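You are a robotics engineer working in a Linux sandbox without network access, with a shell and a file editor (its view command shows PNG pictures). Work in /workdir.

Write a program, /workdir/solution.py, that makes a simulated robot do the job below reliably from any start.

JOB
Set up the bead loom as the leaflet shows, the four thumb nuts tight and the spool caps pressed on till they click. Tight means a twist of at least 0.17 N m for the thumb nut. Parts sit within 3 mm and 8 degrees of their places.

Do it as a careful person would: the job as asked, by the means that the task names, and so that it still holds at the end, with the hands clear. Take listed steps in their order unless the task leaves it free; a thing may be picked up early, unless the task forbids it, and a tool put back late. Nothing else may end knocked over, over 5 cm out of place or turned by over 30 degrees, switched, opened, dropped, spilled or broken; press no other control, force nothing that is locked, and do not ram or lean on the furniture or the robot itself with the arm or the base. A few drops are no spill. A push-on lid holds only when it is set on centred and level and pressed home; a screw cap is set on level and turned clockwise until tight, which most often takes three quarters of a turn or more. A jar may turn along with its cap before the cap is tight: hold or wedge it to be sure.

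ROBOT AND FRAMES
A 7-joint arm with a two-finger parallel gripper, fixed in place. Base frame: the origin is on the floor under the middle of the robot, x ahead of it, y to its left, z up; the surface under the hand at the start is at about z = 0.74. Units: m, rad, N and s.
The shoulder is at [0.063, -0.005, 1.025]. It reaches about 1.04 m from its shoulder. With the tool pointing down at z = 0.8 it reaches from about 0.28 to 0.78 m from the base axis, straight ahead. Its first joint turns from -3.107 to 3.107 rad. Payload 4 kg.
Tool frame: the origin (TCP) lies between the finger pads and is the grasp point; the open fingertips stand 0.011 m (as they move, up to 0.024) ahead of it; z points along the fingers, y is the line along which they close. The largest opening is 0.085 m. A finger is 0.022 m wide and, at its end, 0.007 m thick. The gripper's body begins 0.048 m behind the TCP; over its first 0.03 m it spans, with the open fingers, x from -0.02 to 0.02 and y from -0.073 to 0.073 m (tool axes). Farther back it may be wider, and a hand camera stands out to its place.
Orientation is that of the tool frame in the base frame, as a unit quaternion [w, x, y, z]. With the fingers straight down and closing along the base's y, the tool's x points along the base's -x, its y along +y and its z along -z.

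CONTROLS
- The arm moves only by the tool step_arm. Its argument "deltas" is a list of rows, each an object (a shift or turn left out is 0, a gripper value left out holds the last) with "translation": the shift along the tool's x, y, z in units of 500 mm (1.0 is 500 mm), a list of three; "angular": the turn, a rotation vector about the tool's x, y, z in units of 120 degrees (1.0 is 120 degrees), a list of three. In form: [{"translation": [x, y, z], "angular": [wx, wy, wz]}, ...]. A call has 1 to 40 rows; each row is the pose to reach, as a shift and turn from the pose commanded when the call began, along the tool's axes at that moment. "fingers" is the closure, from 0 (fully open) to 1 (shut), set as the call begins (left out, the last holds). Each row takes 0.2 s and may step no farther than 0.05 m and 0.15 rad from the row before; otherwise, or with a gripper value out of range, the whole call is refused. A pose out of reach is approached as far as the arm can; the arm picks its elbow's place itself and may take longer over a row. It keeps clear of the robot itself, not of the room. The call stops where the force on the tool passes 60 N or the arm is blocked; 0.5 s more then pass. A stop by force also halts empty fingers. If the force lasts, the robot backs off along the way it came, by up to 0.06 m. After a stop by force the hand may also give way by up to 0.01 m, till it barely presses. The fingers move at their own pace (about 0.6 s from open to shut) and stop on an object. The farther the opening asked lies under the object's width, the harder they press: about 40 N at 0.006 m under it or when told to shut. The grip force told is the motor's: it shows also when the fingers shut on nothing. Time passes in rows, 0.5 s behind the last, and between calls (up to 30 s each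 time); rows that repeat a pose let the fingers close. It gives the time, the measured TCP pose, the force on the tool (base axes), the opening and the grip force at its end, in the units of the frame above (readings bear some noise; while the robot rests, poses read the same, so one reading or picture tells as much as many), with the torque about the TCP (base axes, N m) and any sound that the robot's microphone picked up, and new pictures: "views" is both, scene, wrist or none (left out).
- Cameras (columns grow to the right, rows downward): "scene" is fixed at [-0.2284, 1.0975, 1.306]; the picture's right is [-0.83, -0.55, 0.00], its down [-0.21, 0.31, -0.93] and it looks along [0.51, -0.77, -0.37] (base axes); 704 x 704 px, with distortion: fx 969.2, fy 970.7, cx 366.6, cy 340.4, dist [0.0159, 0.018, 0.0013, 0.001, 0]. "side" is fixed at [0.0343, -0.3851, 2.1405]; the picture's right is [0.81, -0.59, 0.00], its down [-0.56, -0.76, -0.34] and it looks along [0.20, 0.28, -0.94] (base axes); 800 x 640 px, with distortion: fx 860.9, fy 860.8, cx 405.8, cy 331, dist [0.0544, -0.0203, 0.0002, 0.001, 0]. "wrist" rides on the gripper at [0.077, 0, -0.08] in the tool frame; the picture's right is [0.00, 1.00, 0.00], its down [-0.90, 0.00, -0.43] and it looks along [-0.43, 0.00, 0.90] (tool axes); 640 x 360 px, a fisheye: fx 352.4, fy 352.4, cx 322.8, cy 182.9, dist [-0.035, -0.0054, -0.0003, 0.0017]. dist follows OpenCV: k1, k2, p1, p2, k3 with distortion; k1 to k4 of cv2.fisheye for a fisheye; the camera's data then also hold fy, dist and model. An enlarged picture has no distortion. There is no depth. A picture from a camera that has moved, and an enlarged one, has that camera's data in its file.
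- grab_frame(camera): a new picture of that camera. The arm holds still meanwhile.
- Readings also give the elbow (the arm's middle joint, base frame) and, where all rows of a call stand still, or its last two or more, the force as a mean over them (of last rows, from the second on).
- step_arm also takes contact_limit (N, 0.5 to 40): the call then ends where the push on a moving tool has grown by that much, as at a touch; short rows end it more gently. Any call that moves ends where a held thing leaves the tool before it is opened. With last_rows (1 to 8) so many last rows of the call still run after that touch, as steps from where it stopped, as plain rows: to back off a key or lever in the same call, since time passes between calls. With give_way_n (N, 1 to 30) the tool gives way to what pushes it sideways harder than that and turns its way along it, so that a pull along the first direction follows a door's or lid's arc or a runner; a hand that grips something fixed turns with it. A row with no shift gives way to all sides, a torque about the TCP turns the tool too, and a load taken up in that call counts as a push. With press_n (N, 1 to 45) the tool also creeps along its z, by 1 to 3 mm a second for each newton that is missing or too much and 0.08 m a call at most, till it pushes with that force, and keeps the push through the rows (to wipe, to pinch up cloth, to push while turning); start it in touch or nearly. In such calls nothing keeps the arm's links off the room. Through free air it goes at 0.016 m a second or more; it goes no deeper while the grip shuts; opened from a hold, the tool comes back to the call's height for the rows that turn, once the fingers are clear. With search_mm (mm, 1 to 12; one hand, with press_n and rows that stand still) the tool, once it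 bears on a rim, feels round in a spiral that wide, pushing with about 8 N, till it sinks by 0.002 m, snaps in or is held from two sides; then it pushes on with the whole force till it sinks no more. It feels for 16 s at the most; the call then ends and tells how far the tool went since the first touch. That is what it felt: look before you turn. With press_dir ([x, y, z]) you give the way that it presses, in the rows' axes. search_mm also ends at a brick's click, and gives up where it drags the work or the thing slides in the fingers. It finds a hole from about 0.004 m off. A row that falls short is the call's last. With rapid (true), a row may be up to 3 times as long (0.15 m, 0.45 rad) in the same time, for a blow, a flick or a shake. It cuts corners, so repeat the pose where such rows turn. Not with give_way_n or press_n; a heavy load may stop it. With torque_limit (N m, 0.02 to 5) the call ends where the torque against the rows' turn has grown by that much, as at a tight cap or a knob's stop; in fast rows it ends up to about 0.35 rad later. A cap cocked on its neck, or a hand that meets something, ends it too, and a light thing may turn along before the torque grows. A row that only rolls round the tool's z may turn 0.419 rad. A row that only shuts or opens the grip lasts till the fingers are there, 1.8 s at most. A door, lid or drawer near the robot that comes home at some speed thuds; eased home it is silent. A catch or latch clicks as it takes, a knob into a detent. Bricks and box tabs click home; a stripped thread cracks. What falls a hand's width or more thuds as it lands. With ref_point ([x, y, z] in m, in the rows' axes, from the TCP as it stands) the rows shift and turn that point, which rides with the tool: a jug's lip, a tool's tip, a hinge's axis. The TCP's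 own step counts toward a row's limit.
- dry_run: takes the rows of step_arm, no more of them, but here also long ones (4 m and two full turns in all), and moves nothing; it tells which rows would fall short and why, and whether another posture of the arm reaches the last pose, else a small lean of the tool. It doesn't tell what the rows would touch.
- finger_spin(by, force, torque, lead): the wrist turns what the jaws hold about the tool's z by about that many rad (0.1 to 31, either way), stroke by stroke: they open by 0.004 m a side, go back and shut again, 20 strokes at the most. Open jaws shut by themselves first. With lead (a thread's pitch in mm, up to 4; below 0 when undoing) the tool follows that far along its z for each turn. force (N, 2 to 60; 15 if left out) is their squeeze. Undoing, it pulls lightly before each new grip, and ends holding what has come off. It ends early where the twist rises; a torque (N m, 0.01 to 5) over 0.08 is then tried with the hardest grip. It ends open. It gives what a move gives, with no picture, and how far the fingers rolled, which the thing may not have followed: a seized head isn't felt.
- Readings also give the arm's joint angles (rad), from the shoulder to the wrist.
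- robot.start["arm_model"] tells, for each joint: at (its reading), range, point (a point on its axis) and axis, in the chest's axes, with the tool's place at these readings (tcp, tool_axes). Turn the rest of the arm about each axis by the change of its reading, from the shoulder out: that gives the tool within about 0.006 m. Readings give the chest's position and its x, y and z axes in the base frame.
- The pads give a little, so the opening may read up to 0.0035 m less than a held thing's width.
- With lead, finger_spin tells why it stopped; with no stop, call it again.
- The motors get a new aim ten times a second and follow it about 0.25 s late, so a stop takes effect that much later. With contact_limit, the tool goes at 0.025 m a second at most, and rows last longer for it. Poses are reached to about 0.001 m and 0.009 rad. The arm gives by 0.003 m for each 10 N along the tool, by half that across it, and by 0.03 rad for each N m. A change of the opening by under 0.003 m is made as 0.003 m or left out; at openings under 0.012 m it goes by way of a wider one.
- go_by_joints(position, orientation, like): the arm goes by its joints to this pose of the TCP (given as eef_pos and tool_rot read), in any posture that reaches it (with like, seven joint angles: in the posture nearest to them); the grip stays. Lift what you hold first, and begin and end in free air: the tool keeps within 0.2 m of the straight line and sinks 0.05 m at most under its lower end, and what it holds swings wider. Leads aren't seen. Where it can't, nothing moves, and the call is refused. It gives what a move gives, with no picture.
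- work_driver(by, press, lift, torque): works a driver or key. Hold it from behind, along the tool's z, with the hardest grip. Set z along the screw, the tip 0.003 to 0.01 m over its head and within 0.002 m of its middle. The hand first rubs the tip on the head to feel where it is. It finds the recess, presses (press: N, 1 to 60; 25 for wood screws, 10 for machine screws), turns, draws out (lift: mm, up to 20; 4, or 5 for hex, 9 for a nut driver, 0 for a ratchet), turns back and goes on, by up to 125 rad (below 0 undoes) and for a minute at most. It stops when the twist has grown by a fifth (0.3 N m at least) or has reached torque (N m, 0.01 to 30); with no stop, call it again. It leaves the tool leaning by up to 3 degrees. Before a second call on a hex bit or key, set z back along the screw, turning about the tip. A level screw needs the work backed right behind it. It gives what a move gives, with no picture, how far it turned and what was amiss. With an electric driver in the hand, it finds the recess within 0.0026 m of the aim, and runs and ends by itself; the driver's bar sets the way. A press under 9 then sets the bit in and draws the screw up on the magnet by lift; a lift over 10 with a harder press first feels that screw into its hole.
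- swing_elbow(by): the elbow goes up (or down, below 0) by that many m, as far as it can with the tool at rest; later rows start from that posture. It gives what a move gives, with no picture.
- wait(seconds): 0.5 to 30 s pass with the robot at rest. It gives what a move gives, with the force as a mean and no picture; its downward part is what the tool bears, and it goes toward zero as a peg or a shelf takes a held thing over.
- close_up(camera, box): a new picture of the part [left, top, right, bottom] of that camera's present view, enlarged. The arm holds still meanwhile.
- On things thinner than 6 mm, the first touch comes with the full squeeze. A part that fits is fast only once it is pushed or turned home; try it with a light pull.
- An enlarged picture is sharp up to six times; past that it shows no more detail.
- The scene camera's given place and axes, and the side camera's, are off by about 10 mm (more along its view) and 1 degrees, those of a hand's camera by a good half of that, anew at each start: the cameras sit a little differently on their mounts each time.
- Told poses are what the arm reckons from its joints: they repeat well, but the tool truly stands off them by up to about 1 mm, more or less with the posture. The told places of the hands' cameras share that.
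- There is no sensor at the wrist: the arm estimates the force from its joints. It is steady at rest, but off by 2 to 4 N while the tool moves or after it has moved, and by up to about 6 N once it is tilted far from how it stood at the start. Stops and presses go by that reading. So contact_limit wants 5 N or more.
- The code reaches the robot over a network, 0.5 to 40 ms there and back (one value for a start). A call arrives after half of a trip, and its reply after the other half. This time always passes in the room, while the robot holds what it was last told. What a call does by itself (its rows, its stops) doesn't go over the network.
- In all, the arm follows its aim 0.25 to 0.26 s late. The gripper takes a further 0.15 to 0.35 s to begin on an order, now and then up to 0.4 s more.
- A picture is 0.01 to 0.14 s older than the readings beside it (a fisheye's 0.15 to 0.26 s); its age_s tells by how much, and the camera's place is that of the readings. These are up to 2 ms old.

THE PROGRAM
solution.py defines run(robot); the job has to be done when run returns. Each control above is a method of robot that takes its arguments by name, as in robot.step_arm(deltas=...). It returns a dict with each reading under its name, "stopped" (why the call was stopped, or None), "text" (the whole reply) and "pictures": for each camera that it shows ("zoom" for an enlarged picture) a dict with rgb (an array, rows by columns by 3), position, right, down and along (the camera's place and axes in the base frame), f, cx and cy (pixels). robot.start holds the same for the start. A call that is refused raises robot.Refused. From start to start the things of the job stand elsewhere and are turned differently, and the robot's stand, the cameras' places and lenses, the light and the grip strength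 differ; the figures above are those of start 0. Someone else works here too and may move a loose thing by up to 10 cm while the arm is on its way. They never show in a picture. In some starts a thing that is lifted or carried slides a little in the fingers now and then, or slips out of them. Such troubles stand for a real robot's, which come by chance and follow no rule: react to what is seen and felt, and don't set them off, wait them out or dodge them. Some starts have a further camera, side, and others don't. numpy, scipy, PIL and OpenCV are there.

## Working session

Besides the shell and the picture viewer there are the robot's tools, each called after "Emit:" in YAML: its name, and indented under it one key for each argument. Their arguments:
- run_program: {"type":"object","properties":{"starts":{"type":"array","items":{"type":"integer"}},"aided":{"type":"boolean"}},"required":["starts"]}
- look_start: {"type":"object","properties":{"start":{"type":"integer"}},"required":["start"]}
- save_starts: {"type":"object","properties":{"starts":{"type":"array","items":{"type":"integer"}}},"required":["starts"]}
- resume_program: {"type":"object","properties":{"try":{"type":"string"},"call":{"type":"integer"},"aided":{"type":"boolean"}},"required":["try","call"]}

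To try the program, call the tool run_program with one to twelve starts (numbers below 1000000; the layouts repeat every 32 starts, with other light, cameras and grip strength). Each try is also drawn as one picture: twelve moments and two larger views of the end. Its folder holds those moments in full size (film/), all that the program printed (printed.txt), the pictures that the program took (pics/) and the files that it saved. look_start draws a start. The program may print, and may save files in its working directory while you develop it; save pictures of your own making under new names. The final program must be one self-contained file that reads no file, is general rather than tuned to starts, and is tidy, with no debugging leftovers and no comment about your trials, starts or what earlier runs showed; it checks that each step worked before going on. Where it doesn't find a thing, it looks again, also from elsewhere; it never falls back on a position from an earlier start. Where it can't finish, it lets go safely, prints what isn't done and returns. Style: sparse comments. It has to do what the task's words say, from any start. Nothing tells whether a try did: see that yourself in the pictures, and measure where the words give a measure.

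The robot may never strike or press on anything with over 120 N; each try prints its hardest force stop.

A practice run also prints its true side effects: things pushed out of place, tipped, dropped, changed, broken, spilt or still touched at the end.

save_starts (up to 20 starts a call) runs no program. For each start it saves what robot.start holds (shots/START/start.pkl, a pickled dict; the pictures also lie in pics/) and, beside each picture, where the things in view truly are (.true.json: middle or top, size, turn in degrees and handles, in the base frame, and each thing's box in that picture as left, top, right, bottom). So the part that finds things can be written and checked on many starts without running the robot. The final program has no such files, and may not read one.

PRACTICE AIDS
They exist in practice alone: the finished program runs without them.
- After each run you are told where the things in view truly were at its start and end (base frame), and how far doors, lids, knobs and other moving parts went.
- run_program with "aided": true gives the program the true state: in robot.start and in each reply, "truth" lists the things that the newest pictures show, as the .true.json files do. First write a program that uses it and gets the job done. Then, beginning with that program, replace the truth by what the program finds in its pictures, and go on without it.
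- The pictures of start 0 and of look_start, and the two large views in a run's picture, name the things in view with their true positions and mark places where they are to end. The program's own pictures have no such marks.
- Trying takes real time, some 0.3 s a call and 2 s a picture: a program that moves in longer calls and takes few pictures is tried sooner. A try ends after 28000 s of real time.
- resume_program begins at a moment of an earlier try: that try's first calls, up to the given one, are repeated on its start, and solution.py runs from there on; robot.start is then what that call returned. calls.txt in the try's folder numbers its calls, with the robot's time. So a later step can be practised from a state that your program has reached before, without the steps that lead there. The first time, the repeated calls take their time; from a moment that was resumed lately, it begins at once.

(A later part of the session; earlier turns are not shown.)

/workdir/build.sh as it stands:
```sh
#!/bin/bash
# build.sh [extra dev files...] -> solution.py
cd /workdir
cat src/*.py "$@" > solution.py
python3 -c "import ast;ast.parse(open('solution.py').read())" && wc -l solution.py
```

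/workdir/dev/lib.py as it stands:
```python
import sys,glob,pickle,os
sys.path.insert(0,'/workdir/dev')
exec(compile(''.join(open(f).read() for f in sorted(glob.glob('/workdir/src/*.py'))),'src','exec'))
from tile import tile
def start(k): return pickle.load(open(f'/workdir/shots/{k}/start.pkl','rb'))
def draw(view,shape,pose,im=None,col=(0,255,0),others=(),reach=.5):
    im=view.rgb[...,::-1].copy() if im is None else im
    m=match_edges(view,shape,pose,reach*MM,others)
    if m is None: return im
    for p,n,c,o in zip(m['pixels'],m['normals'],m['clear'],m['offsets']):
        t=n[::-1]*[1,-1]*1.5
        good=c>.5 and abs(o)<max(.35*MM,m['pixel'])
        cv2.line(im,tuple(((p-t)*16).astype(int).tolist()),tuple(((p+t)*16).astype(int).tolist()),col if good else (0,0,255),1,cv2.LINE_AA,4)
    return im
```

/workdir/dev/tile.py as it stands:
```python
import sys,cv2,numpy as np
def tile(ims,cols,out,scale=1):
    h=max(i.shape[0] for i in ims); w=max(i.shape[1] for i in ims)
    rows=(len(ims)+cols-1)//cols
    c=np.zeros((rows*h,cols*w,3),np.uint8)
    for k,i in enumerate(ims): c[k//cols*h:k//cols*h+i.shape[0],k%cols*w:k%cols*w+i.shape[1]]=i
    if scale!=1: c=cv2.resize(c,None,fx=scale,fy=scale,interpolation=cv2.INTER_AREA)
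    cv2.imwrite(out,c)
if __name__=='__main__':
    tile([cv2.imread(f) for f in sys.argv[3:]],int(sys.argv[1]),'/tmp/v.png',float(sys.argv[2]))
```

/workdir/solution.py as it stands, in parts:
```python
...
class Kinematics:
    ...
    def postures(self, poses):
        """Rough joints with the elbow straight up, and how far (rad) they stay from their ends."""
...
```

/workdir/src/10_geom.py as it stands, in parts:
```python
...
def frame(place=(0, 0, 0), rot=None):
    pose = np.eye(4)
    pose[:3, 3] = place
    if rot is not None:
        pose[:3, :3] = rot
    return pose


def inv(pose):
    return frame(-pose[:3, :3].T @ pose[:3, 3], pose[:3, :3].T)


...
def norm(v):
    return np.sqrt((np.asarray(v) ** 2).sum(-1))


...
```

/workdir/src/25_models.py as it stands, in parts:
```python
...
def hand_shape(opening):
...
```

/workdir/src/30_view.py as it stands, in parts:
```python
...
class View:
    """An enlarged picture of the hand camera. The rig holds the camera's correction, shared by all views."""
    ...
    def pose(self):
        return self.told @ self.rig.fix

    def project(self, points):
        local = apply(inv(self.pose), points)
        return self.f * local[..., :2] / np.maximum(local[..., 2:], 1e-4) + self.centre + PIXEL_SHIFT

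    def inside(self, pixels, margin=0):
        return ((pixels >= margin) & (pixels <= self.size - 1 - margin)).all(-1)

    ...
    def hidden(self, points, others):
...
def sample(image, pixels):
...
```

Emit:
run_program:
  starts: [0,1]
  aided: true

```text
start 0: the program ran to its end; ended at 50 s after 56 calls; force stops 0; side effects: none; picture: runs/007_start0/film.png
truly, at the start (base frame, m): loom bed middle [0.518, -0.02, 0.791], turned 75.0 degrees; loom cheek middle [0.643, 0.345, 0.748], turned -93.0 degrees; loom cheek middle [0.565, 0.335, 0.779], turned 90.0 degrees; loom cheek middle [0.548, 0.438, 0.749], turned 163.0 degrees; loom cheek middle [0.57, 0.214, 0.779], turned -51.0 degrees; warp roller middle [0.447, 0.29, 0.76], turned -180.0 degrees; spring bridge middle [0.565, -0.335, 0.757], turned -180.0 degrees; black thread spool middle [0.37, -0.403, 0.765], turned -62.0 degrees; teal seed bead tin middle [0.323, 0.194, 0.76], turned 142.0 degrees; warp roller middle [0.393, 0.29, 0.76], turned -180.0 degrees; spring bridge middle [0.511, -0.335, 0.757], turned -180.0 degrees; white thread spool middle [0.314, -0.476, 0.753], turned 178.0 degrees; red seed bead tin middle [0.321, 0.383, 0.76], turned -150.0 degrees; thumb nut middle [0.44, -0.274, 0.757], turned -18.0 degrees; thumb nut middle [0.492, -0.247, 0.757], turned -89.0 degrees; thumb nut middle [0.454, -0.362, 0.757], turned 90.0 degrees
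truly, at the end (base frame, m): loom bed middle [0.518, -0.02, 0.791], turned 75.0 degrees; loom cheek middle [0.643, 0.345, 0.748], turned -93.0 degrees; loom cheek middle [0.565, 0.335, 0.779], turned 90.0 degrees; loom cheek middle [0.548, 0.438, 0.749], turned 163.0 degrees; loom cheek middle [0.57, 0.214, 0.779], turned -51.0 degrees; warp roller middle [0.447, 0.29, 0.76], turned -180.0 degrees; spring bridge middle [0.565, -0.335, 0.757], turned -180.0 degrees; black thread spool middle [0.37, -0.403, 0.765], turned -62.0 degrees; teal seed bead tin middle [0.323, 0.194, 0.76], turned 142.0 degrees; warp roller middle [0.393, 0.29, 0.76], turned -180.0 degrees; spring bridge middle [0.511, -0.335, 0.757], turned -180.0 degrees; white thread spool middle [0.314, -0.476, 0.753], turned 178.0 degrees; red seed bead tin middle [0.321, 0.383, 0.76], turned -150.0 degrees; thumb nut middle [0.44, -0.274, 0.757], turned -18.0 degrees; thumb nut middle [0.492, -0.247, 0.757], turned -89.0 degrees; thumb nut middle [0.454, -0.362, 0.757], turned 90.0 degrees
survey done 30.1 [ 1.086  0.576  0.808  1.019 -0.407  1.689 -1.292] 42
done 50.2 [-0.164  0.593 -0.08   1.105 -0.047  1.66   2.752] 66

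start 1: the program ran to its end; ended at 52 s after 56 calls; force stops 0; side effects: none; picture: runs/007_start1/film.png
truly, at the start (base frame, m): loom bed middle [0.565, -0.002, 0.791], turned -96.0 degrees; loom cheek middle [0.432, 0.404, 0.779], turned 21.0 degrees; loom cheek middle [0.779, 0.314, 0.77], turned 50.0 degrees; loom cheek middle [0.411, 0.219, 0.779], turned -25.0 degrees; loom cheek middle [0.691, 0.212, 0.77], turned -90.0 degrees; warp roller middle [0.491, 0.312, 0.76], turned 179.0 degrees; spring bridge middle [0.597, -0.367, 0.757], turned 84.0 degrees; black thread spool middle [0.45, -0.36, 0.765], turned 84.0 degrees; teal seed bead tin middle [0.559, 0.359, 0.76], turned -60.0 degrees; warp roller middle [0.437, 0.314, 0.76], turned 179.0 degrees; spring bridge middle [0.52, -0.319, 0.757], turned -89.0 degrees; white thread spool middle [0.563, -0.453, 0.756], turned 177.0 degrees; red seed bead tin middle [0.359, 0.394, 0.76], turned -89.0 degrees; thumb nut middle [0.504, -0.252, 0.757], turned 90.0 degrees; thumb nut middle [0.502, -0.21, 0.748], turned -29.0 degrees; thumb nut middle [0.454, -0.274, 0.757], turned 77.0 degrees
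truly, at the end (base frame, m): loom bed middle [0.565, -0.002, 0.791], turned -96.0 degrees; loom cheek middle [0.432, 0.404, 0.779], turned 21.0 degrees; loom cheek middle [0.779, 0.314, 0.77], turned 50.0 degrees; loom cheek middle [0.411, 0.219, 0.779], turned -25.0 degrees; loom cheek middle [0.691, 0.212, 0.77], turned -90.0 degrees; warp roller middle [0.491, 0.312, 0.76], turned 179.0 degrees; spring bridge middle [0.597, -0.367, 0.757], turned 84.0 degrees; black thread spool middle [0.45, -0.36, 0.765], turned 84.0 degrees; teal seed bead tin middle [0.559, 0.359, 0.76], turned -60.0 degrees; warp roller middle [0.437, 0.314, 0.76], turned 179.0 degrees; spring bridge middle [0.52, -0.319, 0.757], turned -89.0 degrees; white thread spool middle [0.563, -0.453, 0.756], turned 177.0 degrees; red seed bead tin middle [0.359, 0.394, 0.76], turned -89.0 degrees; thumb nut middle [0.504, -0.252, 0.757], turned 90.0 degrees; thumb nut middle [0.502, -0.21, 0.748], turned -29.0 degrees; thumb nut middle [0.454, -0.274, 0.757], turned 77.0 degrees
survey done 31.9 [ 0.595  0.527 -0.202  0.99   0.103  1.635 -1.639] 43
done 52.1 [-0.391  0.873 -0.942  0.836  0.515  1.847  2.407] 68
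```

```bash
ls /workdir/runs
```

```text
003_start4
004_start4
005_start4
006_start4
007_start0
007_start1
```

```bash
cd /workdir && cat >> dev/lib.py <<'EOF'
class Rig:
    def __init__(s): s.fix=np.eye(4); s.mount=np.eye(4)
    @property
    def eye(s): return s.mount@s.fix
def survey(k):
    f=sorted(glob.glob(f'/workdir/runs/*_start{k}/survey.pkl'))[-1]
    d=pickle.load(open(f,'rb')); rig=Rig(); views=[]
    for s in d['shots']:
        v=View(dict(s['pic'],rgb=cv2.imdecode(s['png'],1)),rig); v.tag=s['tag']; v.truth=s['truth']; v.hand=hand_shape(s['opening']); v.tool=s['tool']; views.append(v)
    m=np.mean([inv(v.tool)@v.told for v in views],0); u,_,w=np.linalg.svd(m[:3,:3]); rig.mount=frame(m[:3,3],u@w)
    return rig,views,d['start']
def ortho(views,z=.745,res=.001,x0=.15,x1=1.05,y0=-.7,y1=.7):
    X,Y=np.meshgrid(np.arange(x1,x0,-res),np.arange(y1,y0,-res),indexing='ij'); P=np.stack([X,Y,0*X+z],-1)
    best=np.full(X.shape,9.); out=np.zeros(X.shape+(3,),np.uint8)
    for v in views:
        px=v.project(P); ok=v.inside(px,2)
        ok[ok]=~v.hidden(P[ok],[])
        d=norm(P[...,:2]-v.pose[:2,3]); ok&=d<best; best[ok]=d[ok]; out[ok]=sample(v.rgb,px[ok])
    return out
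EOF
python3 - <<'EOF'
exec(open('/workdir/dev/lib.py').read())
rig,views,st=survey(0)
print([round(v.f) for v in views[:4]], len(views))
print(set(t['name'] for v in views for t in (v.truth['things'] if isinstance(v.truth,dict) else v.truth)))
print(views[4].truth)
cv2.imwrite('/tmp/o.png',ortho([v for v in views if v.tag=='survey'])[...,::-1])
cv2.imwrite('/tmp/s.png',np.vstack([np.hstack([cv2.resize(v.rgb[...,::-1],(256,256),interpolation=cv2.INTER_AREA) for v in views[i*6:i*6+6]]) for i in range(len(views)//6)]))
EOF
```

```text
[595, 594, 595, 594] 36
{'warp roller', 'white thread spool', 'loom cheek', 'black thread spool', 'red seed bead tin', 'spring bridge', 'loom bed', 'teal seed bead tin', 'thumb nut'}
[{'name': 'loom bed', 'centre': [0.518, -0.02, 0.791], 'size': [0.34, 0.15, 0.102], 'yaw': 75.0, 'tilt': 0, 'foot_top_z': [0.74, 0.842]}, {'name': 'loom cheek', 'centre': [0.643, 0.345, 0.748], 'size': [0.052, 0.016, 0.06], 'yaw': -93.0, 'tilt': 90, 'foot_top_z': [0.74, 0.756]}, {'name': 'loom cheek', 'centre': [0.565, 0.335, 0.779], 'size': [0.052, 0.016, 0.06], 'yaw': 90.0, 'tilt': 0, 'foot_top_z': [0.749, 0.809]}, {'name': 'loom cheek', 'centre': [0.548, 0.438, 0.749], 'size': [0.052, 0.016, 0.06], 'yaw': 163.0, 'tilt': 89, 'foot_top_z': [0.74, 0.759]}, {'name': 'loom cheek', 'centre': [0.57, 0.214, 0.779], 'size': [0.052, 0.016, 0.06], 'yaw': -51.0, 'tilt': 0, 'foot_top_z': [0.749, 0.809]}, {'name': 'warp roller', 'centre': [0.447, 0.29, 0.76], 'size': [0.022, 0.12, 0.022], 'yaw': -180.0, 'tilt': 4, 'foot_top_z': [0.748, 0.772]}, {'name': 'spring bridge', 'centre': [0.565, -0.335, 0.757], 'size': [0.018, 0.122, 0.016], 'yaw': -180.0, 'tilt': 0, 'foot_top_z': [0.749, 0.765]}, {'name': 'black thread spool', 'centre': [0.37, -0.403, 0.765], 'size': [0.026, 0.026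, 0.032], 'yaw': -62.0, 'tilt': 0, 'foot_top_z': [0.749, 0.781]}, {'name': 'teal seed bead tin', 'centre': [0.323, 0.194, 0.76], 'size': [0.038, 0.038, 0.022], 'yaw': 142.0, 'tilt': 0, 'foot_top_z': [0.749, 0.771]}, {'name': 'warp roller', 'centre': [0.393, 0.29, 0.76], 'size': [0.022, 0.12, 0.022], 'yaw': -180.0, 'tilt': 4, 'foot_top_z': [0.748, 0.772]}, {'name': 'spring bridge', 'centre': [0.511, -0.335, 0.757], 'size': [0.018, 0.122, 0.016], 'yaw': -180.0, 'tilt': 0, 'foot_top_z': [0.749, 0.765]}, {'name': 'white thread spool', 'centre': [0.314, -0.476, 0.753], 'size': [0.026, 0.026, 0.032], 'yaw': 178.0, 'tilt': 90, 'foot_top_z': [0.737, 0.768]}, {'name': 'red seed bead tin', 'centre': [0.321, 0.383, 0.76], 'size': [0.038, 0.038, 0.022], 'yaw': -150.0, 'tilt': 0, 'foot_top_z': [0.749, 0.771]}, {'name': 'thumb nut', 'centre': [0.44, -0.274, 0.757], 'size': [0.025, 0.025, 0.016], 'yaw': -18.0, 'tilt': 0, 'foot_top_z': [0.749, 0.765]}, {'name': 'thumb nut', 'centre': [0.492, -0.247, 0.757], 'size': [0.025, 0.025, 0.016], 'yaw': -89.0, 'tilt': 0, 'foot_top_z': [0.749, 0.765]}, {'name': 'thumb nut', 'centre': [0.454, -0.362, 0.757], 'size': [0.025, 0.025, 0.016], 'yaw': 90.0, 'tilt': 0, 'foot_top_z': [0.749, 0.765]}]
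```

View /tmp/o.png

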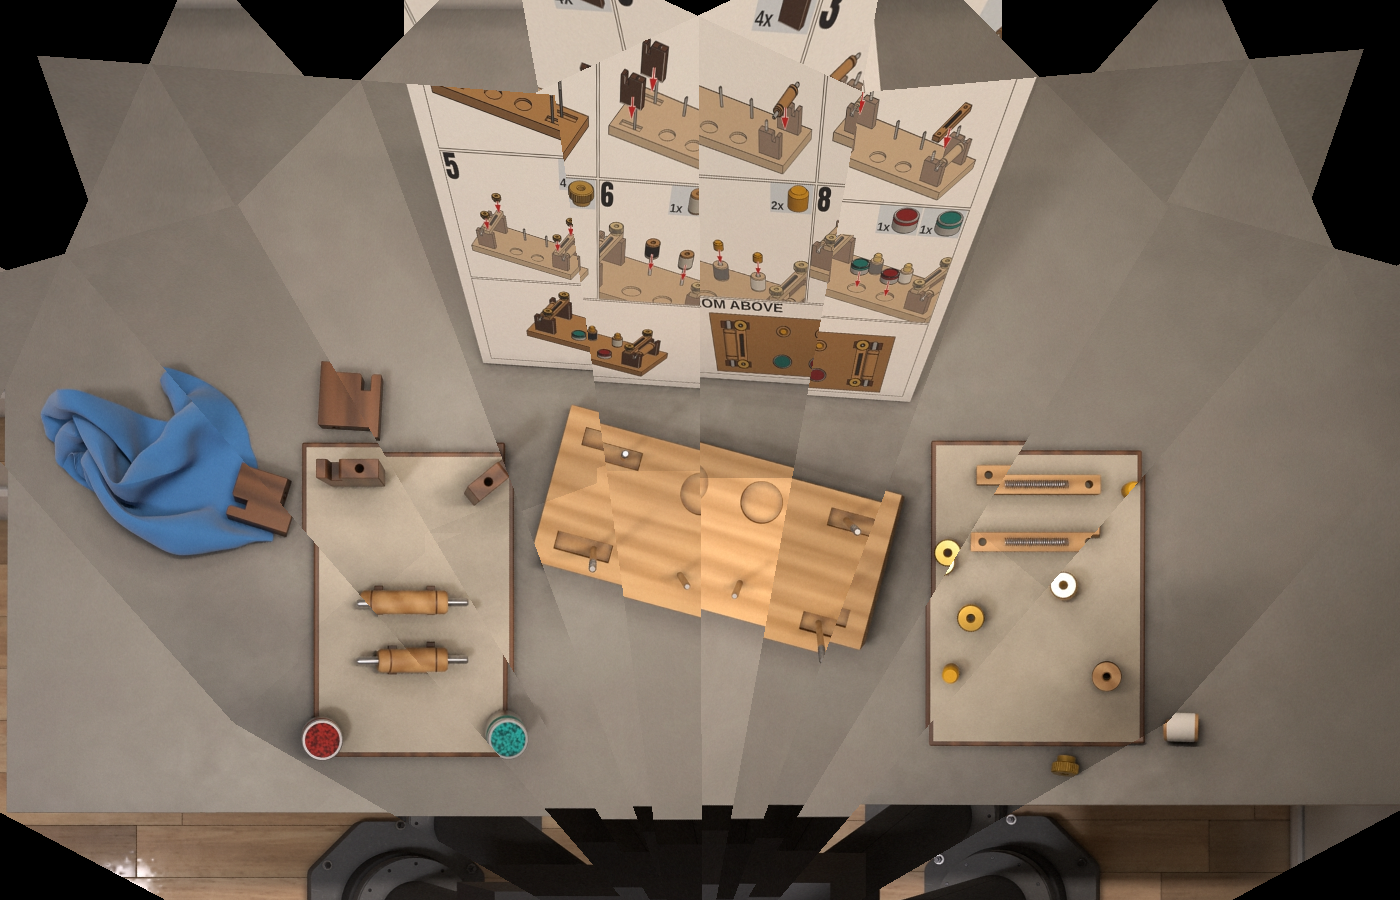

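View /tmp/s.png

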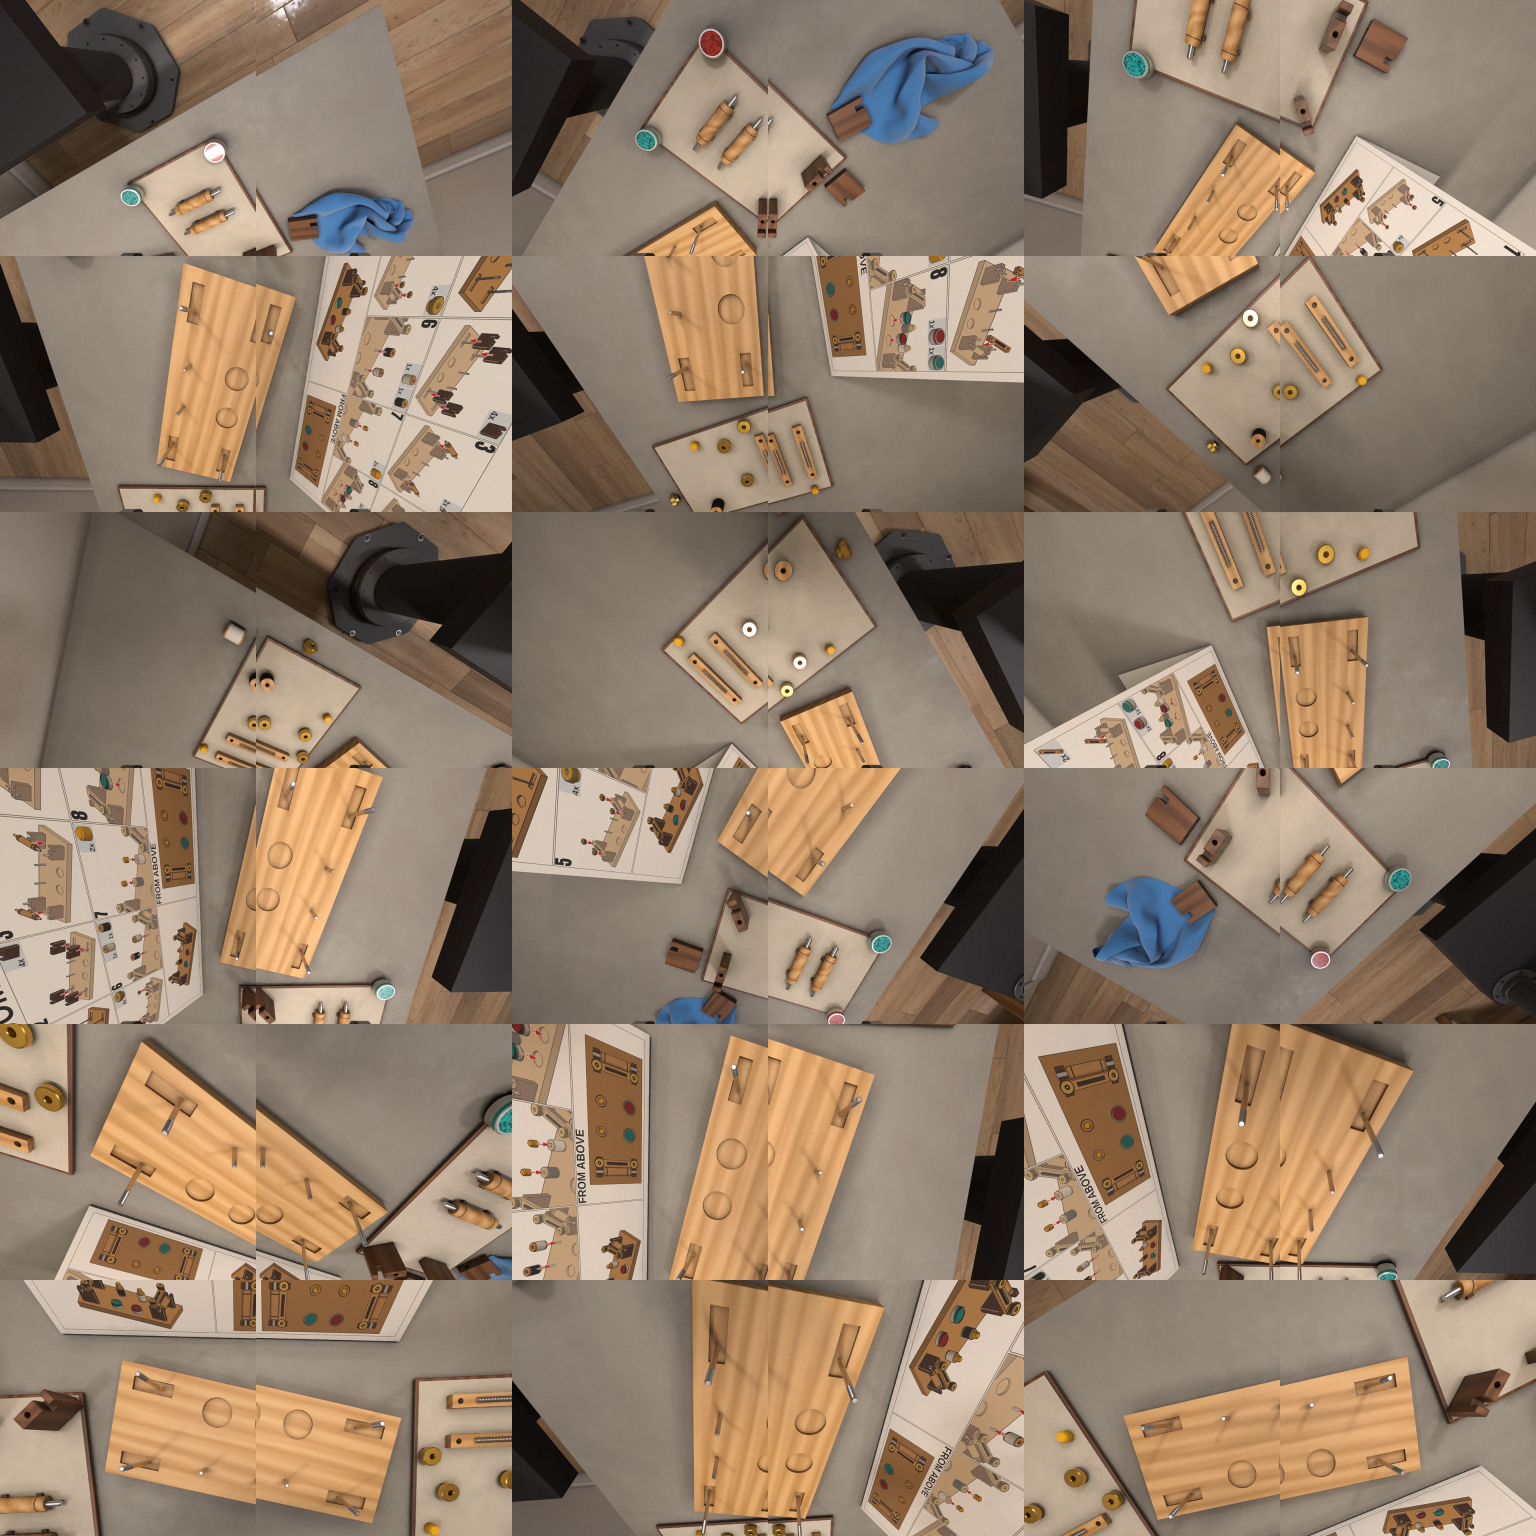

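```bash
cd /workdir && sed -i "/print('survey done'/d; /print('done'/d" dev/x_survey.py && ./build.sh dev/x_survey.py
```

```text
742 solution.py
```

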